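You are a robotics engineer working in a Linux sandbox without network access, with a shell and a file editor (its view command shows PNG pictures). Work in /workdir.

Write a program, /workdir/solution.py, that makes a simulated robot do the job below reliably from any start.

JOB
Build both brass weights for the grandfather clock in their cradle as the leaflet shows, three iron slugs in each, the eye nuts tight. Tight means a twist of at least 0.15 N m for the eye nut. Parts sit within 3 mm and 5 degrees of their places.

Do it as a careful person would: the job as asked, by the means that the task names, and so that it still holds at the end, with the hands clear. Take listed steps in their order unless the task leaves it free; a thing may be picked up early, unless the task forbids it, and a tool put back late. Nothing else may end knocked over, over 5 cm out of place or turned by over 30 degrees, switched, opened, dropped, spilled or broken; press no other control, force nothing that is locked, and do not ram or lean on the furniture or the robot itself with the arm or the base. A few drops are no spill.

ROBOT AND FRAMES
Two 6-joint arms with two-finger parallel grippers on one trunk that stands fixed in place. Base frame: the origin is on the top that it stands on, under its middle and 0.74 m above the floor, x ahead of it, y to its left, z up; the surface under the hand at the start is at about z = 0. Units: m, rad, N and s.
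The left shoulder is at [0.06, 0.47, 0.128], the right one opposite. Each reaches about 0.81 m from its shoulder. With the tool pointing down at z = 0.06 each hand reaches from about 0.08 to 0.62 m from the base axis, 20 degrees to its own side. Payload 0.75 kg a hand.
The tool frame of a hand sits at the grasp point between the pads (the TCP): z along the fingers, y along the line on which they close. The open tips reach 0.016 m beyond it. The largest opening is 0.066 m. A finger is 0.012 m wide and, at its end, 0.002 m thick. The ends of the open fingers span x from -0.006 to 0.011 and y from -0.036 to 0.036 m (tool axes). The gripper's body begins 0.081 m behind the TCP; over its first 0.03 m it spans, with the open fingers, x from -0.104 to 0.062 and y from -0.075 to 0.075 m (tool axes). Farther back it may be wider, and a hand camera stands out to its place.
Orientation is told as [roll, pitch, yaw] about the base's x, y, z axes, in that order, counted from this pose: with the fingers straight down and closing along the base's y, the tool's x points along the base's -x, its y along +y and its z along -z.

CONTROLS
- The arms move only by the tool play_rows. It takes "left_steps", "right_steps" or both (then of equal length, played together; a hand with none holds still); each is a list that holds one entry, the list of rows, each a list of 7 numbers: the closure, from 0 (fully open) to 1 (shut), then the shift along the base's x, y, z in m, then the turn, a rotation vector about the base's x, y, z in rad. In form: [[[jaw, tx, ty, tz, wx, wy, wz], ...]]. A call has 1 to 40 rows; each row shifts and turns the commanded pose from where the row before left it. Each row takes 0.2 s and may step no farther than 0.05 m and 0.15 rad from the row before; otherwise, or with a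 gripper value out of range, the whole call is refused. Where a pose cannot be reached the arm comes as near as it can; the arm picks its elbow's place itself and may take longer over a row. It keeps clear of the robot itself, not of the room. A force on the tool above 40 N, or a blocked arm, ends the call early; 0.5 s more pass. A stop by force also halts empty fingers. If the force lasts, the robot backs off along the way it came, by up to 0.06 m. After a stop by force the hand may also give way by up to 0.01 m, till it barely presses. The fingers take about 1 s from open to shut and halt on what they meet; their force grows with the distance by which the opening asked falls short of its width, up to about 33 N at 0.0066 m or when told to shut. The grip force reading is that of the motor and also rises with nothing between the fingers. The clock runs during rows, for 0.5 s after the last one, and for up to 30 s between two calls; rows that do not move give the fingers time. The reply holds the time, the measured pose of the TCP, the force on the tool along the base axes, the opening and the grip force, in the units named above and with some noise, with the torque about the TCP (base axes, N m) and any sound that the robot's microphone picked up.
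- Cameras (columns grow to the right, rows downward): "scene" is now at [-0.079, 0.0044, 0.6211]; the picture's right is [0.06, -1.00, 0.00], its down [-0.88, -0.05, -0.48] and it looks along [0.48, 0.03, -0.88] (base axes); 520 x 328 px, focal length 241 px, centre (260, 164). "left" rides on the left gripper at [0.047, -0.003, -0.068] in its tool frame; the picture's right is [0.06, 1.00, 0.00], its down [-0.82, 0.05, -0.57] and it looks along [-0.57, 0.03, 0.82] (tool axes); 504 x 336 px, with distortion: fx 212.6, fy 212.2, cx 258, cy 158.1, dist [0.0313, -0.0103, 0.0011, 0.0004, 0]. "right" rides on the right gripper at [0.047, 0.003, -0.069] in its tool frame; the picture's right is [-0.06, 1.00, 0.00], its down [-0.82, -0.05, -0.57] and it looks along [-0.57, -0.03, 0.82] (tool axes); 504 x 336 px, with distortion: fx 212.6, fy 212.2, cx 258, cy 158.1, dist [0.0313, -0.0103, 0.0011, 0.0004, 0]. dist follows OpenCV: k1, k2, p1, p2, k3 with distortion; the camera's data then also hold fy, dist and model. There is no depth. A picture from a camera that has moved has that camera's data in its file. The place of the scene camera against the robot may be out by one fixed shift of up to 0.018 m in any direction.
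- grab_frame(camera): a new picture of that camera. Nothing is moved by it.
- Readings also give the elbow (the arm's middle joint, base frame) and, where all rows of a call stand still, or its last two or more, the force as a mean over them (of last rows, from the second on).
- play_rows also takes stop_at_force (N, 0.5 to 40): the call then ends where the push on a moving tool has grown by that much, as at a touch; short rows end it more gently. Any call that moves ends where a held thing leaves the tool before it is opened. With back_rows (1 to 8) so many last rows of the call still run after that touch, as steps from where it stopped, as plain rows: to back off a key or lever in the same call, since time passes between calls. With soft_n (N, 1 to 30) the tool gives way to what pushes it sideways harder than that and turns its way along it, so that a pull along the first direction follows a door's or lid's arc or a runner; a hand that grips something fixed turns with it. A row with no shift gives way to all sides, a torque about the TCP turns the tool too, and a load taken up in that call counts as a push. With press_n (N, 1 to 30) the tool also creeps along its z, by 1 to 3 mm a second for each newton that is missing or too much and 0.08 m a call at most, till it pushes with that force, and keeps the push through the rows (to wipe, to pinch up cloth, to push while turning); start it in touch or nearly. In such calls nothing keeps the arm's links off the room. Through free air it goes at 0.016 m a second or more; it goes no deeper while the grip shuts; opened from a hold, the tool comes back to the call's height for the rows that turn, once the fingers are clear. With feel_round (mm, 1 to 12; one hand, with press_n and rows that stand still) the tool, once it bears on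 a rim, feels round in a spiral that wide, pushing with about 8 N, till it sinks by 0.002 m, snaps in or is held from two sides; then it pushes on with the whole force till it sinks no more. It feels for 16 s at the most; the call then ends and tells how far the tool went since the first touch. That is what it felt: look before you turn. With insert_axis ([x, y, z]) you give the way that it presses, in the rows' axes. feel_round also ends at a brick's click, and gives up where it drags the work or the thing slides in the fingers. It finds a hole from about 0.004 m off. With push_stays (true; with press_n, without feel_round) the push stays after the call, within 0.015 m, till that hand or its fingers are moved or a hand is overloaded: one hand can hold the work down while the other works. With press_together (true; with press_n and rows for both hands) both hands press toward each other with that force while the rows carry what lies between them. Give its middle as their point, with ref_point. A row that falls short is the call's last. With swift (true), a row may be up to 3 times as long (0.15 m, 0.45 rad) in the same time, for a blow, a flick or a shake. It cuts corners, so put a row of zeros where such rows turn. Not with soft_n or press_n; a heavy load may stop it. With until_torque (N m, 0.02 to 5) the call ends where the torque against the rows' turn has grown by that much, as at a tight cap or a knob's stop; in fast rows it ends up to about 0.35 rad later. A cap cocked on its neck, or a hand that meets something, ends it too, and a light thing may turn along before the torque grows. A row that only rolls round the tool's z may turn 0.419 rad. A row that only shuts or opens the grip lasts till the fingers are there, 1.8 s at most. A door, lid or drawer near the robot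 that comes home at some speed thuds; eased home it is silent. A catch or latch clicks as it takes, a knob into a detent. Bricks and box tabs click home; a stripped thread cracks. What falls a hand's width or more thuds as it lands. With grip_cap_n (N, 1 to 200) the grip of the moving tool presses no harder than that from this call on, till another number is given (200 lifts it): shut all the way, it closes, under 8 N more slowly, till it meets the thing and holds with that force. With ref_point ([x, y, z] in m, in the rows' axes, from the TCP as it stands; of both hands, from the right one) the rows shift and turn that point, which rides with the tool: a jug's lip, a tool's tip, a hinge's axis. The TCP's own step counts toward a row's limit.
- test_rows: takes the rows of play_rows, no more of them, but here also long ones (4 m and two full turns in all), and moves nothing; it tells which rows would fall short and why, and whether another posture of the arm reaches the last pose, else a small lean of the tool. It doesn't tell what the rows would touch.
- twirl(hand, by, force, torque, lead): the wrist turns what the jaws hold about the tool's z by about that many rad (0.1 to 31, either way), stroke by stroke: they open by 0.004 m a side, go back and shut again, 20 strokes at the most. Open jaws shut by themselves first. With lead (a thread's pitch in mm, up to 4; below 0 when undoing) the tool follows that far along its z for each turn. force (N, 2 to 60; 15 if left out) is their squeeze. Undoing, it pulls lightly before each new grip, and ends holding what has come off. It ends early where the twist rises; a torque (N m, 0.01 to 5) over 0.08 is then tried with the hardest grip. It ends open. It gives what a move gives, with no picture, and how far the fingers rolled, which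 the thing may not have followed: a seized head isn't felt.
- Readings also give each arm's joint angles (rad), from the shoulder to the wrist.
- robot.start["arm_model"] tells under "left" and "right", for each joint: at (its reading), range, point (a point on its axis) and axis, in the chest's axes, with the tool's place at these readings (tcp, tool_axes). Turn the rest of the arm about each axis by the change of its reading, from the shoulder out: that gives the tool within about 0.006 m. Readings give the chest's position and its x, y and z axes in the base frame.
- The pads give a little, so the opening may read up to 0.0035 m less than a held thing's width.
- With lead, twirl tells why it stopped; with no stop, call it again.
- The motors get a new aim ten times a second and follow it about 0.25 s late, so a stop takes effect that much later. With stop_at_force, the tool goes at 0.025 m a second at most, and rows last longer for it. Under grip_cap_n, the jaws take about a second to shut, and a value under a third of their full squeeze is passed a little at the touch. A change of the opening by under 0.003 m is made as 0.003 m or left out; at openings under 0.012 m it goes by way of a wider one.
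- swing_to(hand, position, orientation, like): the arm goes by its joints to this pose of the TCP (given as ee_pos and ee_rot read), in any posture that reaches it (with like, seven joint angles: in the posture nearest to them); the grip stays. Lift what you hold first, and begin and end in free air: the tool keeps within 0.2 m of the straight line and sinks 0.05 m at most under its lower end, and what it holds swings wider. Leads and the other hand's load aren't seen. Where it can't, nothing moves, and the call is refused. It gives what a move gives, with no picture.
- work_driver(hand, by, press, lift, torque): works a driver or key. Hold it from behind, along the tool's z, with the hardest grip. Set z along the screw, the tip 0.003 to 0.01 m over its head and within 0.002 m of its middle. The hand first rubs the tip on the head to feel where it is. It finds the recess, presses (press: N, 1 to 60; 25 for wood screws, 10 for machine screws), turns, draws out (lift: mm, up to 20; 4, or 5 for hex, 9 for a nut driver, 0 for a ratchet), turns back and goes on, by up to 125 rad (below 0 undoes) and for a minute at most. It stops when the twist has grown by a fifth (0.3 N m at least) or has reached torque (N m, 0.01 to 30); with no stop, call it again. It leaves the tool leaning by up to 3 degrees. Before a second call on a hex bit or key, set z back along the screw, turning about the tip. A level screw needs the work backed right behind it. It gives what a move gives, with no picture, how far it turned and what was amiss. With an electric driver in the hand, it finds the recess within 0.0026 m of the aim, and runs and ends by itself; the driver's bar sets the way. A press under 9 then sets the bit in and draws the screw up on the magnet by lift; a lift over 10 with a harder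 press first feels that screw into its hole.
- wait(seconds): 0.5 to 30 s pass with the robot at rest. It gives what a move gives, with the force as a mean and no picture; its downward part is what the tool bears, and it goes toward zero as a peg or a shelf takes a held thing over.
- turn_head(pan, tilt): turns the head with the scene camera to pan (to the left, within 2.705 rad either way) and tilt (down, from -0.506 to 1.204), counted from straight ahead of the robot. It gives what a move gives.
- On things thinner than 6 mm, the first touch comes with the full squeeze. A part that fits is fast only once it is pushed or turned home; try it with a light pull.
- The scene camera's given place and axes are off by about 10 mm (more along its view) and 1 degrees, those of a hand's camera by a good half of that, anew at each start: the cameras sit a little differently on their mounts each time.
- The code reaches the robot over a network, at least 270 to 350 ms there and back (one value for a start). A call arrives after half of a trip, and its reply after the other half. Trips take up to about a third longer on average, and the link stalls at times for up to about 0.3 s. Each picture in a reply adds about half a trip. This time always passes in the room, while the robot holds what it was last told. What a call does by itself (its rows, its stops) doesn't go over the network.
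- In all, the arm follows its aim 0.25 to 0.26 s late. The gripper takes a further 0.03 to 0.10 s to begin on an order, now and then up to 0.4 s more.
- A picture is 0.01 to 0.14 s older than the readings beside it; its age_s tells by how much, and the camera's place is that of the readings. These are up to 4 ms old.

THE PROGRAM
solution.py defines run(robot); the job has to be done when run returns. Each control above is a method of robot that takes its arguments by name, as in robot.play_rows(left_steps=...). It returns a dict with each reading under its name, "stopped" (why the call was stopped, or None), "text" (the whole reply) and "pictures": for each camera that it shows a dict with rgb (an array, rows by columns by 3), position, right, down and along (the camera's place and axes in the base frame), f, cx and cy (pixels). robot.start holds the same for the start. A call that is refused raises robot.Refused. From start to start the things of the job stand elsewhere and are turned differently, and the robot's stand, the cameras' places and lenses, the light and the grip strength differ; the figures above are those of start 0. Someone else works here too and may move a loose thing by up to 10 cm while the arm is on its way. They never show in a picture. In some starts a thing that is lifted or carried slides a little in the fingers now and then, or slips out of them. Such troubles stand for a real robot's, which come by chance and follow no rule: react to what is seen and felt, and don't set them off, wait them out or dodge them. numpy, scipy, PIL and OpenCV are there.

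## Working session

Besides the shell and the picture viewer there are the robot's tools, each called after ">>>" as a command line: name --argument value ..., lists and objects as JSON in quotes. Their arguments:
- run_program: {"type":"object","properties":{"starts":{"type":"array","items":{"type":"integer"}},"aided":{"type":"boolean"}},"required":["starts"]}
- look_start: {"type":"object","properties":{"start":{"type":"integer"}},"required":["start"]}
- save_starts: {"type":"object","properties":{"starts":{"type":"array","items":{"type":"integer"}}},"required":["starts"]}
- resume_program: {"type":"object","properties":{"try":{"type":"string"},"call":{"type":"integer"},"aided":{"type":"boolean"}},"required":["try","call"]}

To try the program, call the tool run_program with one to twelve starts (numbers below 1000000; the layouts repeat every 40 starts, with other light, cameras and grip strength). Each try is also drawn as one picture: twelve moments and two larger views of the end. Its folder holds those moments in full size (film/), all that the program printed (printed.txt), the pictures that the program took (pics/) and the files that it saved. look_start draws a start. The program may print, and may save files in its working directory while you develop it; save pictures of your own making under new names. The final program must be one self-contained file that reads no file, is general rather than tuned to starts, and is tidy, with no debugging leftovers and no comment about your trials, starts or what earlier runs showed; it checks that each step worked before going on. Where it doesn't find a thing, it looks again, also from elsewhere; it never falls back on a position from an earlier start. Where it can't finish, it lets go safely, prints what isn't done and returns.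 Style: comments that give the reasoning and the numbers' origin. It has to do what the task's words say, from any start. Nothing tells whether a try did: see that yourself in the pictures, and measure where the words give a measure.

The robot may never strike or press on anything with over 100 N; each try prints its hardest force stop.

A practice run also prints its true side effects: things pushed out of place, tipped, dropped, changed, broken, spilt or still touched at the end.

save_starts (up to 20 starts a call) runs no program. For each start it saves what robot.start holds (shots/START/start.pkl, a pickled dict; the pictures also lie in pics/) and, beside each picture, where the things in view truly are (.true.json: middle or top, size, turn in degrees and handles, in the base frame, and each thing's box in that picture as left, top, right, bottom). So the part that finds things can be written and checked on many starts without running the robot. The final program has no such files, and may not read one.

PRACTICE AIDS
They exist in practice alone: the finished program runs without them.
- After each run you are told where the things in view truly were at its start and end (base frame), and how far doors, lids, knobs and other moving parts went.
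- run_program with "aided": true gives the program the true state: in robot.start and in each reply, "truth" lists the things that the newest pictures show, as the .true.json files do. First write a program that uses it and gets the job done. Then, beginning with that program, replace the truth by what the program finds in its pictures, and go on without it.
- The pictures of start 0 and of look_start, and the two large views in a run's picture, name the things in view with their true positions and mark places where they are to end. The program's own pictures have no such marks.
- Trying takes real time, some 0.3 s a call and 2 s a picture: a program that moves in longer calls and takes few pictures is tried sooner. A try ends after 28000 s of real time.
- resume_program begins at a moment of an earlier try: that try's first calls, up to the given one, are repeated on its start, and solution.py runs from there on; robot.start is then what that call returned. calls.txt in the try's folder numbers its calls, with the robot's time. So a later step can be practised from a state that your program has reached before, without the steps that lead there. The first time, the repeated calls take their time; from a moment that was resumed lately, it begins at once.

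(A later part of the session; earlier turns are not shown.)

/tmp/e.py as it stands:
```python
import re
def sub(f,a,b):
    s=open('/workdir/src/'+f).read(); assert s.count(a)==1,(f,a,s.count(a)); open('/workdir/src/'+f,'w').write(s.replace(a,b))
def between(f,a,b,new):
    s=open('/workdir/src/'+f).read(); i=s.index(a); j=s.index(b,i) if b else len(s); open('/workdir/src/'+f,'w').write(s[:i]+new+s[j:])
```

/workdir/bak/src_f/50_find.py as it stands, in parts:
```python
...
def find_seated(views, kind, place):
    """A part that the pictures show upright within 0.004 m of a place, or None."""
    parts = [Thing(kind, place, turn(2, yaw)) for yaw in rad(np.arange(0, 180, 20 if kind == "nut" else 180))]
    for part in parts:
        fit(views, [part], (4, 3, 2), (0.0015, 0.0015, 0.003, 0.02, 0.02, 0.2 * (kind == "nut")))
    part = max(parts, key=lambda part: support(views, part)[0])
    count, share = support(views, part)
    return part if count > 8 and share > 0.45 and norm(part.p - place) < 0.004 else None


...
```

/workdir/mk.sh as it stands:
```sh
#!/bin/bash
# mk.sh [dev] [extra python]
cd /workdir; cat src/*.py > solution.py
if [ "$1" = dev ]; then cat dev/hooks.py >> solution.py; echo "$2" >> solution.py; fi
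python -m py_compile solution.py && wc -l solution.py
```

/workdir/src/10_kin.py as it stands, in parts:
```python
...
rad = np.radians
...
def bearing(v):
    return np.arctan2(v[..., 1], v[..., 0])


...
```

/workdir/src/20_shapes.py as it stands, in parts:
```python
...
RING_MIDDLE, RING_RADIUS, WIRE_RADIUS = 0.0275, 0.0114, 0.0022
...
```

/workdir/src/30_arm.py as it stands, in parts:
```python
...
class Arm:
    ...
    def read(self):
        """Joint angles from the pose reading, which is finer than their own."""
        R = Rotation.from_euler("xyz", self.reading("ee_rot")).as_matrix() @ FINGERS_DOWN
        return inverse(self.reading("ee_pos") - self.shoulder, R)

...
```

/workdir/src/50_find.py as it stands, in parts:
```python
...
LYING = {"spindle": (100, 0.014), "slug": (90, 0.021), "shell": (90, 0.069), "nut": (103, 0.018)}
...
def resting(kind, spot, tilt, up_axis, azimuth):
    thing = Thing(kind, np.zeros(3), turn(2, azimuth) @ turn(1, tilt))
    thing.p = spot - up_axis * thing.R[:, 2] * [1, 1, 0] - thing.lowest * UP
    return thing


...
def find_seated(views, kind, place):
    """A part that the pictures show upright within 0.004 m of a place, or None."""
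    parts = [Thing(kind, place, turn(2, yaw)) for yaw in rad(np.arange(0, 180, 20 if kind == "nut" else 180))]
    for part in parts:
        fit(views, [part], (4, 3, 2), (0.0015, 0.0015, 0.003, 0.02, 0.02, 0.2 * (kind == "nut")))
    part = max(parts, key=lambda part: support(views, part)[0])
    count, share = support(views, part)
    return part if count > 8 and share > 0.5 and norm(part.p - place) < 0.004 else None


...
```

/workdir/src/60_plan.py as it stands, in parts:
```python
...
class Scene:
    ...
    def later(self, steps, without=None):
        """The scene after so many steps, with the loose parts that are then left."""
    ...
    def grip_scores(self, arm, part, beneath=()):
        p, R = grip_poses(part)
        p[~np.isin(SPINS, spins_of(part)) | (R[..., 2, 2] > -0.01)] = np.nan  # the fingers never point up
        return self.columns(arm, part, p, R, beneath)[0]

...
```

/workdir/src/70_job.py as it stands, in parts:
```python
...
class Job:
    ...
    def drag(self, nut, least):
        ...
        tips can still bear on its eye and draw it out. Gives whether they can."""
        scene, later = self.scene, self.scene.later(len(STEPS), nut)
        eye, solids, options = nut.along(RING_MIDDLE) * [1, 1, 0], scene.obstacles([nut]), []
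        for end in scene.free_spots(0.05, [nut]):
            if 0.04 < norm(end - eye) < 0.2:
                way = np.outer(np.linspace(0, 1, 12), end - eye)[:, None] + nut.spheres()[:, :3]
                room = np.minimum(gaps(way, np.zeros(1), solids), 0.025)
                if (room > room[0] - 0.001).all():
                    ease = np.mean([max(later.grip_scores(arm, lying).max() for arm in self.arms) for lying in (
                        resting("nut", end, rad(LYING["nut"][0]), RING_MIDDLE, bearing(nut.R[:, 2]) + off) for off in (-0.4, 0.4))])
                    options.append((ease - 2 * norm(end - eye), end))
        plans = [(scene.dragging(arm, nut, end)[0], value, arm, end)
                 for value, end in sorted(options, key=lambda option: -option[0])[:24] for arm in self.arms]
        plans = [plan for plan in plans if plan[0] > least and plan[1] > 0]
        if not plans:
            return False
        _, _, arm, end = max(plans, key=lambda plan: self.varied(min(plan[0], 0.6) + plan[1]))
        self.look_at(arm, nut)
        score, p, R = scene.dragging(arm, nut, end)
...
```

```bash
cd /workdir; cat > /tmp/c3.py <<'E'
exec(open('/tmp/e.py').read())
sub('50_find.py','count > 8 and share > 0.5 and','count > 8 and share > 0.45 and')
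between('70_job.py','                    ease = np.mean([max(later','                    options.append((ease','''                    ends = [resting("nut", end, rad(LYING["nut"][0]), RING_MIDDLE, bearing(nut.R[:, 2]) + off)
                            for off in (-0.4, 0.4)]
                    ease = np.mean([max(later.grip_scores(arm, lying).max() for arm in self.arms) for lying in ends])
''')
E
python /tmp/c3.py; (OMP_NUM_THREADS=1 timeout 560 python dev/pmock.py $(seq 0 19) > /tmp/p1.txt 2>&1 &); OMP_NUM_THREADS=1 timeout 560 python dev/pmock.py $(seq 20 39) > /tmp/p2.txt 2>&1; sleep 15; cat /tmp/p1.txt /tmp/p2.txt | grep -c "\[7, 7\]"; cat /tmp/p1.txt /tmp/p2.txt | grep -v "\[7, 7\]" | cut -c1-200; cat /tmp/p1.txt /tmp/p2.txt | grep "T:" | cut -c1-200
```

```text
38
/workdir/dev/pmock.py:25: RuntimeWarning: invalid value encountered in arccos
  arm,lo=j.screwing_pose(i,j.slack_nuts[i]); j.park(arm.other); p,R=arm.pose(lo); j.go(arm,lo-0.04/norm((p-arm.shoulder)[:2])*np.eye(6)[1]); _print('tilt %.0f'%np.degrees(np.arccos(-R[2,2])),end=';');
L 14 T:the spindle needs another grip. | tilt 0;tilt 6; -> [7, 7]  clock 983 cpu 14 noway 0 worst 0.0108
L 34 T:the spindle needs another grip. | r slu@2;r slu@3;tilt 0;tilt 2; -> [7, 7]  clock 1031 cpu 15 noway 0 worst 0.0167
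L 38 d nut@0;r nut@0;T:the spindle needs another grip. | tilt 0;tilt 6; -> [7, 7]  clock 1018 cpu 16 noway 0 worst 0.0096
L 39 T:the spindle needs another grip. | r slu@3;tilt 0;r nut@6;tilt 12; -> [7, 7]  clock 1075 cpu 15 noway 0 worst 0.0151
```

```bash
cd /workdir; cat /tmp/p1.txt /tmp/p2.txt | grep -o "^L [0-9]*" | tr -d 'L\n'; echo; cat /tmp/p1.txt | tail -2 | cut -c1-200; ./mk.sh dev; python -c "import ast;ast.parse(open('solution.py').read())"; wc -l solution.py; pgrep -f pmock
```

```text
 0 1 2 3 4 5 6 7 8 9 10 11 12 13 14 15 16 17 19 20 21 22 23 24 25 26 27 28 29 30 31 32 33 34 35 36 37 38 39
18 incomplete
L 19 d nut@0;r nut@0;T:the spindle needs another grip. | tilt 0;tilt 6; -> [7, 7]  clock 1063 cpu 18 noway 0 worst 0.0167
2197 solution.py
2197 solution.py
```

>>> run_program --starts '[44,46,52,54,55,56,61,62,63,64,65,66]' --aided true

```text
start 44: the program ran to its end; ended at 836 s after 382 calls; force stops 0; side effects: none; picture: runs/036_start44/film.png
truly, at the start (base frame, m): weight spindle middle [0.343, 0.406, 0.087], turned 36.0 degrees; iron slug middle [0.227, 0.016, 0.021], turned 16.0 degrees; iron slug middle [0.408, 0.281, 0.021], turned -173.0 degrees; iron slug middle [0.217, 0.405, 0.021], turned -172.0 degrees; brass shell middle [0.498, -0.136, 0.069], turned 142.0 degrees; brass top middle [0.412, -0.241, 0.008], turned -83.0 degrees; weight spindle middle [0.526, 0.065, 0.087], turned -161.0 degrees; iron slug middle [0.332, 0.319, 0.021], turned -70.0 degrees; iron slug middle [0.453, -0.021, 0.021], turned -58.0 degrees; iron slug middle [0.273, 0.175, 0.021], turned 141.0 degrees; brass shell middle [0.29, -0.117, 0.069], turned 53.0 degrees; brass top middle [0.446, -0.442, 0.008], turned 40.0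 degrees; eye nut middle [0.261, -0.298, 0.006], turned 56.0 degrees; eye nut middle [0.291, -0.394, 0.006], turned -1.0 degrees; parts board middle [0.49, 0.31, 0.009], turned -90.0 degrees
truly, at the end (base frame, m): weight spindle middle [0.38, 0.09, 0.097], turned -90.0 degrees; iron slug middle [0.38, 0.091, 0.054], turned -12.0 degrees; iron slug middle [0.408, 0.281, 0.021], turned -173.0 degrees; iron slug middle [0.217, 0.405, 0.021], turned -172.0 degrees; brass shell middle [0.498, -0.136, 0.069], turned 142.0 degrees; brass top middle [0.412, -0.241, 0.008], turned -83.0 degrees; weight spindle middle [0.38, -0.03, 0.097], turned -180.0 degrees; iron slug middle [0.38, -0.03, 0.054], turned -10.0 degrees; iron slug middle [0.209, 0.06, 0.021], turned -9.0 degrees; iron slug middle [0.273, 0.175, 0.021], turned 141.0 degrees; brass shell middle [0.29, -0.117, 0.069], turned 53.0 degrees; brass top middle [0.446, -0.442, 0.008], turned 40.0 degrees; eye nut middle [0.261, -0.298, 0.006], turned 56.0 degrees; eye nut middle [0.291, -0.394, 0.006], turned -1.0 degrees; leaflet middle [0.679, 0.03, 0.133], turned -90.0 degrees; parts board middle [0.49, 0.31, 0.009], turned -90.0 degrees
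Trying again, as the slug stuck 4 mm above its place.
Trying again, as the left arm was stopped: stopped in row 9 (left hand): the held thing left the tool; the commanded pose is now the measured one.
Trying again, as the fingers met something on their way to a slug.
Trying again, as the slug is not between the fingers.
Trying again, as the fingers met something on their way to a slug.
Traceback (most recent call last):
  File "solution.py", line 2190, in run
    if not RESUME: return _run(robot)
                          ~~~~^^^^^^^
  File "solution.py", line 2060, in run
    job.build()
    ~~~~~~~~~^^
  File "solution.py", line 2019, in build
    self.search()
    ~~~~~~~~~~~^^
  File "solution.py", line 2112, in new
    def new(*a, **k): return f(old, *a, **k)
                             ~^^^^^^^^^^^^^^
  File "solution.py", line 2153, in _
    try: return old(job, *a)
                ~~~^^^^^^^^^
  File "solution.py", line 1555, in search
    views = self.observe(arm, scene.viewpoints(arm, spot[None], (50, 65, 80), (0.3, 0.35)), 3, 2 * np.pi)
  File "solution.py", line 1492, in observe
    if self.reach(arm, q[best]):
       ~~~~~~~~~~^^^^^^^^^^^^^^
  File "solution.py", line 1461, in reach
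    arm.leave()
    ~~~~~~~~~^^
  File "solution.py", line 540, in leave
    self.swing([self.q - lacking / norm((p - self.shoulder)[:2]) * np.eye(6)[1]])
    ~~~~~~~~~~^^^^^^^^^^^^^^^^^^^^^^^^^^^^^^^^^^^^^^^^^^^^^^^^^^^^^^^^^^^^^^^^^^^
  File "solution.py", line 466, in swing
    pace = np.r_[0.3, 0.7, np.ones(int(cost[-1] * (1.4 if self.held else 1))), 0.5, 0.2]
                                   ~~~^^^^^^^^^^^^^^^^^^^^^^^^^^^^^^^^^^^^^^
ValueError: cannot convert float NaN to integer

clock 835.2 calls 382 cpu 184

start 46: the program ran to its end; ended at 1867 s after 944 calls; force stops 0; side effects: none; picture: runs/036_start46/film.png
truly, at the start (base frame, m): weight spindle middle [0.45, -0.107, 0.087], turned 84.0 degrees; iron slug middle [0.197, 0.044, 0.021], turned 103.0 degrees; iron slug middle [0.199, 0.211, 0.021], turned 144.0 degrees; iron slug middle [0.28, 0.135, 0.021], turned -92.0 degrees; brass shell middle [0.219, -0.51, 0.069], turned -77.0 degrees; brass top middle [0.234, -0.212, 0.008], turned 64.0 degrees; weight spindle middle [0.424, 0.374, 0.087], turned 136.0 degrees; iron slug middle [0.192, 0.399, 0.021], turned -22.0 degrees; iron slug middle [0.459, 0.048, 0.021], turned -95.0 degrees; iron slug middle [0.454, -0.242, 0.021], turned 157.0 degrees; brass shell middle [0.316, -0.341, 0.069], turned -172.0 degrees; brass top middle [0.129, -0.312, 0.008], turned 154.0 degrees; eye nut middle [0.465, -0.326, 0.006], turned -143.0 degrees; eye nut middle [0.133, -0.137, 0.006], turned -101.0 degrees; parts board middle [0.44, 0.21, 0.009], turned -90.0 degrees; leaflet middle [0.625, -0.09, 0.133], turned -90.0 degrees
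truly, at the end (base frame, m): weight spindle middle [0.33, -0.13, 0.097], turned 86.0 degrees; brass shell middle [0.33, -0.01, 0.098], turned 50.0 degrees; brass top middle [0.329, -0.01, 0.168], turned 147.0 degrees; brass shell middle [0.33, -0.13, 0.098], turned -154.0 degrees; brass top middle [0.33, -0.13, 0.168], turned 149.0 degrees; eye nut middle [0.33, -0.01, 0.197], turned 44.0 degrees; eye nut middle [0.33, -0.13, 0.197], turned 12.0 degrees; parts board middle [0.44, 0.21, 0.009], turned -90.0 degrees
Trying again, as the fingers met something on their way to a top.
Nut 1 took 0.40 N m.
Nut 2 took 0.47 N m.
Weight 1: done.
Weight 2: done.
clock 1867.0 calls 944 cpu 166

start 52: the program ran to its end; ended at 1906 s after 1013 calls; force stops 0; side effects: none; picture: runs/036_start52/film.png
truly, at the start (base frame, m): weight spindle middle [0.528, 0.359, 0.087], turned -150.0 degrees; iron slug middle [0.223, 0.281, 0.021], turned -119.0 degrees; iron slug middle [0.349, 0.268, 0.021], turned 17.0 degrees; iron slug middle [0.177, -0.057, 0.021], turned 7.0 degrees; brass shell middle [0.427, -0.003, 0.069], turned -2.0 degrees; brass top middle [0.305, -0.24, 0.008], turned 56.0 degrees; weight spindle middle [0.301, 0.179, 0.087], turned -8.0 degrees; iron slug middle [0.334, 0.391, 0.021], turned 180.0 degrees; iron slug middle [0.024, 0.189, 0.021], turned -19.0 degrees; iron slug middle [0.229, 0.039, 0.021], turned 56.0 degrees; brass shell middle [0.505, -0.306, 0.069], turned 85.0 degrees; brass top middle [0.438, -0.198, 0.008], turned -135.0 degrees; eye nut middle [0.363, -0.417, 0.006], turned -116.0 degrees; eye nut middle [0.203, -0.157, 0.006], turned 128.0 degrees; parts board middle [0.44, 0.26, 0.009], turned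 -90.0 degrees; leaflet middle [0.593, -0.013, 0.133], turned -90.0 degrees
truly, at the end (base frame, m): weight spindle middle [0.33, -0.08, 0.097], turned -94.0 degrees; brass shell middle [0.33, 0.04, 0.098], turned -18.0 degrees; brass top middle [0.331, -0.08, 0.168], turned -167.0 degrees; brass shell middle [0.33, -0.08, 0.098], turned 109.0 degrees; brass top middle [0.33, 0.04, 0.168], turned -60.0 degrees; eye nut middle [0.33, 0.04, 0.197], turned 55.0 degrees; eye nut middle [0.33, -0.08, 0.197], turned 28.0 degrees; parts board middle [0.44, 0.26, 0.009], turned -90.0 degrees
Trying again, as the nut's eye is not between the fingers.
Nut 1 took 0.45 N m.
Trying again, as the nut's eye is not between the fingers.
Trying again, as the nut's eye is not between the fingers.
Nut 2 took 0.37 N m.
Weight 1: done.
Weight 2: done.
clock 1906.0 calls 1013 cpu 162

start 54: the program ran to its end; ended at 2216 s after 1019 calls; force stops 0; side effects: none; picture: runs/036_start54/film.png
truly, at the start (base frame, m): weight spindle middle [0.491, 0.382, 0.087], turned 2.0 degrees; iron slug middle [0.043, 0.264, 0.021], turned -47.0 degrees; iron slug middle [0.436, -0.027, 0.021], turned 64.0 degrees; iron slug middle [0.239, 0.07, 0.021], turned 66.0 degrees; brass shell middle [0.392, -0.209, 0.069], turned -6.0 degrees; brass top middle [0.294, -0.226, 0.008], turned 92.0 degrees; weight spindle middle [0.457, 0.089, 0.087], turned 78.0 degrees; iron slug middle [0.273, 0.418, 0.021], turned -50.0 degrees; iron slug middle [0.253, 0.186, 0.021], turned -4.0 degrees; iron slug middle [0.332, 0.269, 0.021], turned 115.0 degrees; brass shell middle [0.477, -0.155, 0.069], turned 157.0 degrees; brass top middle [0.075, -0.313, 0.008], turned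 -151.0 degrees; eye nut middle [0.135, -0.106, 0.006], turned 103.0 degrees; eye nut middle [0.408, -0.316, 0.006], turned 152.0 degrees; parts board middle [0.44, 0.21, 0.009], turned -90.0 degrees; leaflet middle [0.634, -0.07, 0.133], turned -90.0 degrees
truly, at the end (base frame, m): brass shell middle [0.33, -0.129, 0.098], turned -10.0 degrees; brass top middle [0.33, -0.01, 0.168], turned 67.0 degrees; weight spindle middle [0.33, -0.13, 0.097], turned -4.0 degrees; brass shell middle [0.33, -0.01, 0.098], turned -140.0 degrees; brass top middle [0.33, -0.13, 0.168], turned 120.0 degrees; eye nut middle [0.33, -0.13, 0.197], turned 11.0 degrees; eye nut middle [0.33, -0.01, 0.197], turned 5.0 degrees; parts board middle [0.44, 0.21, 0.009], turned -90.0 degrees
Trying again, as the fingers met something on their way to a top.
Trying again, as nowhere to be seen: top.
Nut 1 took 0.40 N m.
Nut 2 took 0.53 N m.
Weight 1: done.
Weight 2: done.
clock 2216.0 calls 1019 cpu 250

start 55: the program ran to its end; ended at 1930 s after 984 calls; force stops 0; side effects: none; picture: runs/036_start55/film.png
truly, at the start (base frame, m): weight spindle middle [0.311, 0.372, 0.087], turned 110.0 degrees; iron slug middle [0.116, 0.321, 0.021], turned 172.0 degrees; iron slug middle [0.33, 0.248, 0.021], turned -1.0 degrees; iron slug middle [0.471, 0.433, 0.021], turned 70.0 degrees; brass shell middle [0.302, -0.228, 0.069], turned 147.0 degrees; brass top middle [0.26, -0.098, 0.008], turned -168.0 degrees; weight spindle middle [0.228, 0.186, 0.087], turned 136.0 degrees; iron slug middle [0.488, 0.112, 0.021], turned 136.0 degrees; iron slug middle [0.277, 0.459, 0.021], turned 78.0 degrees; iron slug middle [0.287, 0.004, 0.021], turned -93.0 degrees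; brass shell middle [0.595, -0.378, 0.069], turned -23.0 degrees; brass top middle [0.465, -0.15, 0.008], turned 135.0 degrees; eye nut middle [0.388, -0.409, 0.006], turned 63.0 degrees; eye nut middle [0.185, -0.304, 0.006], turned -83.0 degrees; parts board middle [0.49, 0.26, 0.009], turned -90.0 degrees; leaflet middle [0.655, -0.073, 0.133], turned -96.0 degrees
truly, at the end (base frame, m): weight spindle middle [0.38, -0.08, 0.097], turned -93.0 degrees; brass shell middle [0.38, -0.08, 0.098], turned 65.0 degrees; brass top middle [0.38, -0.08, 0.168], turned 170.0 degrees; weight spindle middle [0.38, 0.04, 0.097], turned -93.0 degrees; brass shell middle [0.38, 0.04, 0.098], turned -82.0 degrees; brass top middle [0.38, 0.04, 0.168], turned 51.0 degrees; eye nut middle [0.38, -0.08, 0.197], turned 141.0 degrees; eye nut middle [0.38, 0.04, 0.197], turned 62.0 degrees
Trying again, as a top is not where it was.
Trying again, as the spindle needs another grip.
Trying again, as the nut's eye is not between the fingers.
Trying again, as the nut's eye is not between the fingers.
Nut 1 took 0.54 N m.
Nut 2 took 0.37 N m.
Weight 1: done.
Weight 2: done.
clock 1929.9 calls 984 cpu 136

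start 56: the program ran to its end; ended at 2126 s after 1051 calls; force stops 0; side effects: none; picture: runs/036_start56/film.png
truly, at the start (base frame, m): weight spindle middle [0.516, 0.468, 0.087], turned 78.0 degrees; iron slug middle [0.139, 0.298, 0.021], turned 163.0 degrees; iron slug middle [0.252, 0.213, 0.021], turned 101.0 degrees; iron slug middle [0.345, 0.419, 0.021], turned 168.0 degrees; brass shell middle [0.401, -0.149, 0.069], turned -29.0 degrees; brass top middle [0.048, -0.129, 0.008], turned 12.0 degrees; weight spindle middle [0.247, 0.327, 0.087], turned -127.0 degrees; iron slug middle [0.202, 0.418, 0.021], turned 110.0 degrees; iron slug middle [0.429, 0.158, 0.021], turned 137.0 degrees; iron slug middle [0.438, 0.077, 0.021], turned -162.0 degrees; brass shell middle [0.135, -0.037, 0.069], turned -109.0 degrees; brass top middle [0.261, -0.205, 0.008], turned -14.0 degrees; eye nut middle [0.421, -0.046, 0.006], turned 113.0 degrees; eye nut middle [0.254, -0.274, 0.006], turned 98.0 degrees; parts board middle [0.44, 0.36, 0.009], turned -90.0 degrees
truly, at the end (base frame, m): weight spindle middle [0.33, 0.02, 0.097], turned -3.0 degrees; brass shell middle [0.33, 0.02, 0.098], turned 44.0 degrees; brass top middle [0.33, 0.02, 0.168], turned -151.0 degrees; weight spindle middle [0.33, 0.14, 0.097], turned 176.0 degrees; brass shell middle [0.33, 0.14, 0.098], turned -82.0 degrees; brass top middle [0.33, 0.14, 0.168], turned 83.0 degrees; eye nut middle [0.33, 0.02, 0.197], turned 17.0 degrees; eye nut middle [0.33, 0.14, 0.197], turned 48.0 degrees; parts board middle [0.44, 0.36, 0.009], turned -90.0 degrees
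Trying again, as the spindle stuck 5 mm above its place.
Trying again, as the left arm was stopped: stopped in row 1 (left hand): the held thing left the tool; the commanded pose is now the measured one.
Trying again, as the nut's eye is not between the fingers.
Nut 1 took 0.68 N m.
Nut 2 took 0.44 N m.
Weight 1: done.
Weight 2: done.
clock 2125.7 calls 1051 cpu 174

start 61: the program ran to its end; ended at 1858 s after 941 calls; force stops 0; side effects: none; picture: runs/036_start61/film.png
truly, at the start (base frame, m): weight spindle middle [0.455, 0.007, 0.087], turned 29.0 degrees; iron slug middle [0.112, 0.092, 0.021], turned -128.0 degrees; iron slug middle [0.151, 0.35, 0.021], turned 41.0 degrees; iron slug middle [0.231, 0.332, 0.021], turned -95.0 degrees; brass shell middle [0.256, 0.046, 0.069], turned 168.0 degrees; brass top middle [0.199, -0.053, 0.008], turned -33.0 degrees; weight spindle middle [0.383, 0.459, 0.087], turned -4.0 degrees; iron slug middle [0.554, 0.369, 0.021], turned -57.0 degrees; iron slug middle [0.263, 0.167, 0.021], turned -156.0 degrees; iron slug middle [0.139, 0.228, 0.021], turned -84.0 degrees; brass shell middle [0.326, -0.279, 0.069], turned 135.0 degrees; brass top middle [0.029, -0.204, 0.008], turned 39.0 degrees; eye nut middle [0.221, -0.275, 0.006], turned 139.0 degrees; eye nut middle [0.385, -0.154, 0.006], turned 51.0 degrees; parts board middle [0.44, 0.31, 0.009], turned -90.0 degrees
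truly, at the end (base frame, m): weight spindle middle [0.33, 0.09, 0.097], turned -4.0 degrees; brass shell middle [0.33, 0.09, 0.098], turned 145.0 degrees; brass top middle [0.33, 0.09, 0.168], turned -8.0 degrees; weight spindle middle [0.33, -0.03, 0.097], turned 86.0 degrees; brass shell middle [0.33, -0.03, 0.098], turned -112.0 degrees; brass top middle [0.33, -0.03, 0.168], turned -123.0 degrees; eye nut middle [0.33, 0.09, 0.197], turned 71.0 degrees; eye nut middle [0.33, -0.03, 0.197], turned 158.0 degrees; parts board middle [0.44, 0.31, 0.009], turned -90.0 degrees
Trying again, as the spindle needs another grip.
Nut 1 took 0.45 N m.
Nut 2 took 0.45 N m.
Weight 1: done.
Weight 2: done.
clock 1858.3 calls 941 cpu 134

start 62: the program ran to its end; ended at 2099 s after 998 calls; force stops 0; side effects: none; picture: runs/036_start62/film.png
truly, at the start (base frame, m): weight spindle middle [0.498, 0.137, 0.087], turned 39.0 degrees; iron slug middle [0.325, 0.463, 0.021], turned 164.0 degrees; iron slug middle [0.228, 0.019, 0.021], turned 27.0 degrees; iron slug middle [0.247, 0.158, 0.021], turned -48.0 degrees; brass shell middle [0.222, -0.147, 0.069], turned 125.0 degrees; brass top middle [0.36, -0.418, 0.008], turned 20.0 degrees; weight spindle middle [0.492, 0.489, 0.087], turned 139.0 degrees; iron slug middle [0.272, 0.235, 0.021], turned -177.0 degrees; iron slug middle [0.391, 0.294, 0.021], turned -54.0 degrees; iron slug middle [0.47, 0.05, 0.021], turned 99.0 degrees; brass shell middle [0.446, -0.299, 0.069], turned 53.0 degrees; brass top middle [0.246, -0.33, 0.008], turned -90.0 degrees; eye nut middle [0.344, -0.274, 0.006], turned -24.0 degrees; eye nut middle [0.327, -0.155, 0.006], turned 118.0 degrees; parts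 board middle [0.49, 0.31, 0.009], turned -90.0 degrees; leaflet middle [0.662, 0.028, 0.133], turned -93.0 degrees
truly, at the end (base frame, m): weight spindle middle [0.38, -0.03, 0.097], turned 86.0 degrees; brass shell middle [0.38, 0.09, 0.098], turned 152.0 degrees; brass top middle [0.38, -0.03, 0.168], turned -70.0 degrees; brass shell middle [0.381, -0.03, 0.098], turned 163.0 degrees; brass top middle [0.38, 0.09, 0.168], turned -171.0 degrees; eye nut middle [0.38, 0.09, 0.197], turned 66.0 degrees; eye nut middle [0.38, -0.03, 0.197], turned -105.0 degrees; parts board middle [0.49, 0.31, 0.009], turned -90.0 degrees
Trying again, as a slug is not where it was.
Trying again, as the left arm was stopped: stopped in row 26 (left hand): the held thing left the tool; the commanded pose is now the measured one.
Trying again, as the right arm was stopped: stopped in row 12 (right hand): the held thing left the tool; the commanded pose is now the measured one.
Trying again, as the nut's eye is not between the fingers.
Nut 2 took 0.37 N m.
Nut 1 took 0.41 N m.
Weight 1: done.
Weight 2: done.
clock 2099.0 calls 998 cpu 224

start 63: the program ran to its end; ended at 1919 s after 956 calls; force stops 0; side effects: none; picture: runs/036_start63/film.png
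truly, at the start (base frame, m): weight spindle middle [0.173, 0.207, 0.087], turned -26.0 degrees; iron slug middle [0.373, 0.382, 0.021], turned -169.0 degrees; iron slug middle [0.228, 0.326, 0.021], turned -162.0 degrees; iron slug middle [0.478, 0.1, 0.021], turned 7.0 degrees; brass shell middle [0.543, -0.341, 0.069], turned -120.0 degrees; brass top middle [0.338, -0.165, 0.008], turned 146.0 degrees; weight spindle middle [0.635, 0.32, 0.087], turned -12.0 degrees; iron slug middle [0.36, 0.244, 0.021], turned 117.0 degrees; iron slug middle [0.307, 0.141, 0.021], turned 10.0 degrees; iron slug middle [0.483, 0.177, 0.021], turned 27.0 degrees; brass shell middle [0.501, -0.155, 0.069], turned 158.0 degrees; brass top middle [0.241, -0.014, 0.008], turned 162.0 degrees; eye nut middle [0.32, -0.275, 0.006], turned 42.0 degrees; eye nut middle [0.174, -0.115, 0.006], turned -71.0 degrees; parts board middle [0.49, 0.31, 0.009], turned -90.0 degrees; leaflet middle [0.678, -0.006, 0.133], turned -90.0 degrees
truly, at the end (base frame, m): brass shell middle [0.38, -0.03, 0.098], turned -179.0 degrees; brass top middle [0.38, -0.03, 0.168], turned 11.0 degrees; weight spindle middle [0.38, -0.03, 0.097], turned -93.0 degrees; brass shell middle [0.38, 0.09, 0.098], turned -160.0 degrees; brass top middle [0.38, 0.09, 0.168], turned 171.0 degrees; eye nut middle [0.38, -0.03, 0.197], turned 166.0 degrees; eye nut middle [0.38, 0.09, 0.197], turned 68.0 degrees; parts board middle [0.49, 0.31, 0.009], turned -90.0 degrees
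Trying again, as the right arm was stopped: stopped in row 4 (right hand): the held thing left the tool; the commanded pose is now the measured one.
Nut 1 took 0.32 N m.
Nut 2 took 0.41 N m.
Weight 1: done.
Weight 2: done.
clock 1919.1 calls 956 cpu 166

start 64: the program ran to its end; ended at 1791 s after 917 calls; force stops 0; side effects: none; picture: runs/036_start64/film.png
truly, at the start (base frame, m): weight spindle middle [0.433, 0.527, 0.087], turned 97.0 degrees; iron slug middle [0.156, 0.339, 0.021], turned 55.0 degrees; iron slug middle [0.26, 0.357, 0.021], turned -36.0 degrees; iron slug middle [0.506, 0.44, 0.021], turned -174.0 degrees; brass shell middle [0.407, -0.041, 0.069], turned -162.0 degrees; brass top middle [0.163, -0.019, 0.008], turned 46.0 degrees; weight spindle middle [0.278, 0.238, 0.087], turned 98.0 degrees; iron slug middle [0.603, 0.325, 0.021], turned -89.0 degrees; iron slug middle [0.445, 0.159, 0.021], turned -16.0 degrees; iron slug middle [0.196, 0.135, 0.021], turned -131.0 degrees; brass shell middle [0.418, -0.289, 0.069], turned -27.0 degrees; brass top middle [0.23, -0.42, 0.008], turned 114.0 degrees; eye nut middle [0.233, -0.164, 0.006], turned -57.0 degrees; eye nut middle [0.308, -0.364, 0.006], turned 52.0 degrees; parts board middle [0.44, 0.31, 0.009], turned -90.0 degrees
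truly, at the end (base frame, m): weight spindle middle [0.33, -0.03, 0.097], turned 176.0 degrees; brass shell middle [0.33, 0.09, 0.098], turned -98.0 degrees; brass top middle [0.33, 0.089, 0.168], turned 71.0 degrees; weight spindle middle [0.33, 0.09, 0.097], turned 177.0 degrees; brass shell middle [0.33, -0.03, 0.098], turned -90.0 degrees; brass top middle [0.33, -0.03, 0.168], turned 44.0 degrees; eye nut middle [0.33, 0.09, 0.197], turned 65.0 degrees; eye nut middle [0.33, -0.03, 0.197], turned 140.0 degrees; parts board middle [0.44, 0.31, 0.009], turned -90.0 degrees
Trying again, as the fingers met something on their way to a slug.
Nut 1 took 0.36 N m.
Nut 2 took 0.46 N m.
Weight 1: done.
Weight 2: done.
clock 1790.8 calls 917 cpu 160

start 65: the program ran to its end; ended at 729 s after 222 calls; force stops 1, the hardest at 52 N; side effects: none; picture: runs/036_start65/film.png
truly, at the start (base frame, m): weight spindle middle [0.21, 0.293, 0.087], turned 169.0 degrees; iron slug middle [0.382, 0.257, 0.021], turned -131.0 degrees; iron slug middle [0.134, 0.21, 0.021], turned 0.0 degrees; iron slug middle [0.291, -0.065, 0.021], turned -150.0 degrees; brass shell middle [0.456, -0.095, 0.069], turned -154.0 degrees; brass top middle [0.639, -0.305, 0.008], turned -49.0 degrees; weight spindle middle [0.629, 0.259, 0.087], turned -105.0 degrees; iron slug middle [0.405, 0.473, 0.021], turned 179.0 degrees; iron slug middle [0.201, 0.132, 0.021], turned 33.0 degrees; iron slug middle [0.411, 0.369, 0.021], turned -83.0 degrees; brass shell middle [0.398, -0.393, 0.069], turned -132.0 degrees; brass top middle [0.461, -0.239, 0.008], turned 58.0 degrees; eye nut middle [0.122, -0.349, 0.006], turned 72.0 degrees; eye nut middle [0.277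, -0.179, 0.006], turned 122.0 degrees; parts board middle [0.49, 0.26, 0.009], turned -90.0 degrees; leaflet middle [0.67, -0.023, 0.133], turned -92.0 degrees
truly, at the end (base frame, m): weight spindle middle [0.21, 0.293, 0.087], turned 169.0 degrees; iron slug middle [0.382, 0.257, 0.021], turned -131.0 degrees; iron slug middle [0.134, 0.21, 0.021], turned 0.0 degrees; iron slug middle [0.291, -0.065, 0.021], turned -150.0 degrees; brass shell middle [0.456, -0.095, 0.069], turned -154.0 degrees; brass top middle [0.639, -0.305, 0.008], turned -49.0 degrees; weight spindle middle [0.399, 0.033, 0.111], turned -75.0 degrees; iron slug middle [0.405, 0.473, 0.021], turned 179.0 degrees; iron slug middle [0.201, 0.132, 0.021], turned 33.0 degrees; iron slug middle [0.411, 0.369, 0.021], turned -83.0 degrees; brass shell middle [0.398, -0.393, 0.069], turned -132.0 degrees; brass top middle [0.461, -0.239, 0.008], turned 58.0 degrees; eye nut middle [0.12, -0.35, 0.006], turned 77.0 degrees; eye nut middle [0.211, 0.016, 0.006], turned -69.0 degrees
Trying again, as the right arm was stopped: stopped in row 3 (right hand): the force on the tool passed its limit at 52 N (the readings are from after the stop); the commanded pose is now the measured one.
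Trying again, as the spindle in the hand cannot be made out.
Trying again, as the spindle in the hand cannot be made out.
Trying again, as the spindle in the hand cannot be made out.
Trying again, as the right arm finds no free way.
Trying again, as the right arm finds no free way.
Trying again, as the right arm finds no free way.
Trying again, as the right arm finds no free way.
Trying again, as the right arm finds no free way.
Trying again, as the right arm finds no free way.
Trying again, as the right arm finds no free way.
Trying again, as the right arm finds no free way.
Trying again, as the right arm finds no free way.
Giving up, as the right arm finds no free way.
The left arm is not clear yet, as the right arm finds no free way.
The left arm is not clear yet, as the right arm finds no free way.
The left arm is not clear yet, as the right arm finds no free way.
The right arm is not clear yet, as the right arm finds no free way.
The right arm is not clear yet, as the right arm finds no free way.
The right arm is not clear yet, as the right arm finds no free way.
The right arm is not clear yet, as the right arm finds no free way.
Weight 1: not done: spindle, slug, slug, slug, shell, top, nut.
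Weight 2: not done: spindle, slug, slug, slug, shell, top, nut.
clock 728.7 calls 222 cpu 544

start 66: the program ran to its end; ended at 2054 s after 1131 calls; force stops 0; side effects: none; picture: runs/036_start66/film.png
truly, at the start (base frame, m): weight spindle middle [0.616, 0.367, 0.087], turned 53.0 degrees; iron slug middle [0.241, 0.408, 0.021], turned -22.0 degrees; iron slug middle [0.126, 0.128, 0.021], turned 49.0 degrees; iron slug middle [0.232, 0.107, 0.021], turned 137.0 degrees; brass shell middle [0.298, -0.077, 0.069], turned -36.0 degrees; brass top middle [0.137, -0.106, 0.008], turned -35.0 degrees; weight spindle middle [0.471, 0.101, 0.087], turned 42.0 degrees; iron slug middle [0.34, 0.413, 0.021], turned 28.0 degrees; iron slug middle [0.327, 0.32, 0.021], turned 119.0 degrees; iron slug middle [0.195, 0.013, 0.021], turned -30.0 degrees; brass shell middle [0.596, -0.287, 0.069], turned -154.0 degrees; brass top middle [0.386, -0.269, 0.008], turned -143.0 degrees; eye nut middle [0.115, -0.187, 0.006], turned -171.0 degrees; eye nut middle [0.45, -0.108, 0.006], turned -154.0 degrees; leaflet middle [0.634, 0.08, 0.133], turned -91.0 degrees; parts board middle [0.44, 0.36, 0.009], turned -90.0 degrees
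truly, at the end (base frame, m): weight spindle middle [0.33, 0.14, 0.097], turned -4.0 degrees; brass shell middle [0.33, 0.14, 0.098], turned 0.0 degrees; brass top middle [0.33, 0.14, 0.168], turned -4.0 degrees; weight spindle middle [0.33, 0.02, 0.097], turned -3.0 degrees; brass shell middle [0.33, 0.021, 0.098], turned -76.0 degrees; brass top middle [0.33, 0.021, 0.168], turned 106.0 degrees; eye nut middle [0.33, 0.02, 0.197], turned 46.0 degrees; eye nut middle [0.33, 0.14, 0.197], turned 66.0 degrees; parts board middle [0.44, 0.36, 0.009], turned -90.0 degrees
Trying again, as the spindle stuck 12 mm above its place.
Trying again, as the spindle stuck 14 mm above its place.
Trying again, as the spindle stuck 17 mm above its place.
Nut 1 took 0.42 N m.
Nut 2 took 0.46 N m.
Weight 1: done.
Weight 2: done.
clock 2054.1 calls 1131 cpu 181
```

```bash
cd /workdir; cp -r src bak/src_g; cut -c1-260 runs/036_start65/diag.txt | sed -n 1,75p
```

```text
54 119 SURVEY 15 missing ['top'] cradle [375.5, -19.6, 0.0] cpu 78
54 119    errs [('shell', [-5.4, 0.3, -0.0]), ('shell', [-4.9, 0.3, -0.0]), ('top', [-4.5, -0.0, -0.3]), ('spindle', [-0.7, -576.3, -1.3]), ('spindle', [-5.4, 0.0, 0.5]), ('spindle', [-4.5, 0.2, 0.5]), ('nut', [-6.6, 1.0, 0.3]), ('nut', [-6.0, 1.5, 0.3]), ('sl
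54 119 SEARCH
115 361 CHECKPOINT [0, 0]
115 361 RELAY nut[253.6, -188.9, 10.9] 
115 361 PICK right nut[253.6, -188.9, 10.9] 
118 373    locate nut [254.9, -189.0, 10.9] sup 34 0.87 pics [54] err [-5.1, 0.4, 0.3] tilt 103.0/103 yaw -148.4/122.0
120 378    locate nut [254.6, -188.8, 10.8] sup 47 0.90 pics [55] err [-5.4, 0.5, 0.2] tilt 103.0/103 yaw -148.7/122.0
126 387    lower right give 1.02 left -1.0 err [0.2, 0.3, -1.0] calls 4 18.9:-0.6,1.1/0 5.8:-0.4,0.7/1 1.9:-0.8,-0.7/-1 -1.0:0.2,0.3/-1
128 390 SET_ASIDE right
137 410    lower right give 2.01 left 1.6 err [-0.7, 1.7, 1.5] calls 7 22.9:-1.7,1.5/1 4.7:-2.2,-0.2/1 2.4:-1.1,0.3/1 1.6:-1.1,1.2/3 1.6:-0.8,1.6/5 1.6:-0.7,1.7/7
137 410    release nut finger tilt 86 open 0.0198 q [ 1.36  0.59  1.46 -0.32  0.95 -1.96]
141 415 CHECKPOINT [0, 0]
141 415 RELAY nut[97.4, -340.2, 10.9] 
141 415 DRAG nut[97.4, -340.2, 10.9] 
143 422    locate nut [96.1, -341.3, 11.0] sup 38 0.88 pics [56] err [-6.9, 1.6, 0.3] tilt 103.0/103 yaw 162.1/72.0
163 453    lower right give 0.34 left 3.2 err [0.8, 1.1, 3.2] calls 13 19.1:0.8,1.1/1 14.4:-0.1,1.3/1 13.0:-0.0,0.2/1 10.4:0.6,-0.3/-0 9.1:0.5,-1.7/0 8.3:-0.2,0.3/1 6.9:-0.4,-0.3/1 5.5:-0.4,0.6/1 4.3:0.0,0.8/1 3.5:0.7,1.0/2 3.2:0.8,1.1/3 3.2:0.8,1.1/5
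166 457 STOP stopped in row 3 (right hand): the force on the tool passed its limit at 52 N (the readings are from after the stop); the commanded pose is now the me
167 458 TROUBLE the right arm was stopped: stopped in row 3 (right hand): the force on the tool passed its limit at 52 N (the readings are from after the stop); the commanded pose is now the measured one
167 458 TROUBLE the right arm was stopped: stopped in row 3 (right hand): the force on the tool passed its limit at 52 N (the readings are from after the stop); the commanded pose is now the measured one
167 458 RECOVER
168 460 CHECKPOINT [0, 0]
168 460 RELAY nut[96.1, -341.3, 10.9] 
168 460 DRAG nut[96.1, -341.3, 10.9] 
170 468    locate nut [94.3, -344.7, 10.9] sup 37 0.88 pics [57] err [-6.2, 1.1, 0.3] tilt 103.0/103 yaw 167.8/77.0
171 471 TEXT right hand out of reach, approached as far as the arm can: row 5 (row 5: the arm would meet the robot's body; short by 0.002 m and 0.087 rad)
173 476 TEXT right hand out of reach, approached as far as the arm can: row 11 (row 11: the arm would meet the robot's body; short by 0.002 m and 0.087 rad)
174 478 TEXT right hand out of reach, approached as far as the arm can: row 7 (row 7: the arm would meet the robot's body; short by 0.006 m and 0.07 rad)
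175 480 TEXT right hand out of reach, approached as far as the arm can: row 4 (row 4: the arm can't take that pose from this posture; short by 0.006 m and 0.017 rad)
176 481 TEXT right hand out of reach, approached as far as the arm can: row 1 (row 1: the arm would meet the robot's body; short by 0.014 m and 0.07 rad)
177 483 TEXT right hand out of reach, approached as far as the arm can: row 4 (row 4: the arm would meet the robot's body; short by 0.005 m and 0.035 rad)
178 487 TEXT right hand out of reach, approached as far as the arm can: row 15 (row 15: joint 4 at its end (1 is at the shoulder); short by 0.013 m and 0.157 rad)
179 489 TEXT right hand out of reach, approached as far as the arm can: row 5 (row 5: joint 4 at its end (1 is at the shoulder); short by 0.006 m and 0.035 rad)
180 490    lower right give 0.62 left 139.8 err [-71.5, -35.8, 142.3] calls 3 117.4:-136.2,-23.8/-56 139.8:-80.4,-34.2/-40
180 490 CHECKPOINT [0, 0]
180 490 RELAY nut[408.0, -9.2, 20.2] 
180 490 DRAG nut[408.0, -9.2, 20.2] 
180 490 RELAY slug[805.9, -327.4, 23.9] 
180 490 PICK left spindle[624.6, 259.1, 0.0] 
181 493 TEXT right hand out of reach, approached as far as the arm can: row 5 (row 5: joint 4, 5 at its end (1 is at the shoulder); short by 0.012 m and 0.105 rad)
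182 494 TEXT right hand out of reach, approached as far as the arm can: row 2 (row 2: joint 5 at its end (1 is at the shoulder); short by 0.009 m and 0.122 rad)
184 498    locate spindle [625.1, 259.7, -0.1] sup 172 0.85 pics [58] err [-3.9, 0.7, 0.4] tilt 0.0/0 yaw 28.5/-105.0
195 519    lower left give 2.86 left -0.6 err [-0.9, -0.7, -0.6] calls 7 86.2:0.6,-0.4/3 66.1:-0.4,-1.4/3 45.9:-0.3,-1.4/3 25.3:-0.9,-1.1/2 5.7:-0.1,-0.3/3 3.4:-0.2,-0.4/3 -0.6:-0.9,-0.7/1
197 522 PUT_ON left 1
197 522 FIND_BOSS left 1
199 532 TEXT right hand out of reach, approached as far as the arm can: row 13 (row 13: the arm would meet the robot's body; short by 0.006 m and 0.017 rad)
201 532    measure spindle [373.7, 23.2, 168.7] share -0.64 pics [60, 61] err [-5.8, -12.6, 2.0] tilt 3.4/0 yaw -9.8/-143.0
201 532 TROUBLE the spindle in the hand cannot be made out
201 532 TROUBLE the spindle in the hand cannot be made out
201 532 RECOVER
201 532 CHECKPOINT [0, 0]
201 532 PUT_ON left 1
201 532 FIND_BOSS left 1
203 567    measure spindle [377.0, 33.8, 168.8] share 0.00 pics [62] err [-3.1, -2.0, -4.0] tilt 4.1/1 yaw -0.2/-133.0
203 567 TROUBLE the spindle in the hand cannot be made out
203 567 TROUBLE the spindle in the hand cannot be made out
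203 567 RECOVER
203 567 CHECKPOINT [0, 0]
203 567 PUT_ON left 1
203 567 FIND_BOSS left 1
205 601    measure spindle [377.2, 35.9, 170.0] share 0.00 pics [63] err [-4.7, -0.8, 1.3] tilt 3.7/0 yaw -29.9/-163.0
205 601 TROUBLE the spindle in the hand cannot be made out
205 601 TROUBLE the spindle in the hand cannot be made out
205 601 RECOVER
205 601 CHECKPOINT [0, 0]
205 601 PUT_ON left 1
205 601 FIND_BOSS left 1
207 640    measure spindle [400.1, 29.3, 170.4] share 0.64 pics [64] err [-1.1, -1.5, -6.1] tilt 17.5/15 yaw 59.9/-74.0
207 640    in hand moved [1.8, 0.3, 1.3] [ -0.3 -17.7   0.4] refs []
207 640    boss 
207 640 TROUBLE the right arm finds no free way
207 640 RECOVER
207 640 CHECKPOINT [0, 0]
207 640 PUT_ON left 1
207 640 TROUBLE the right arm finds no free way
```

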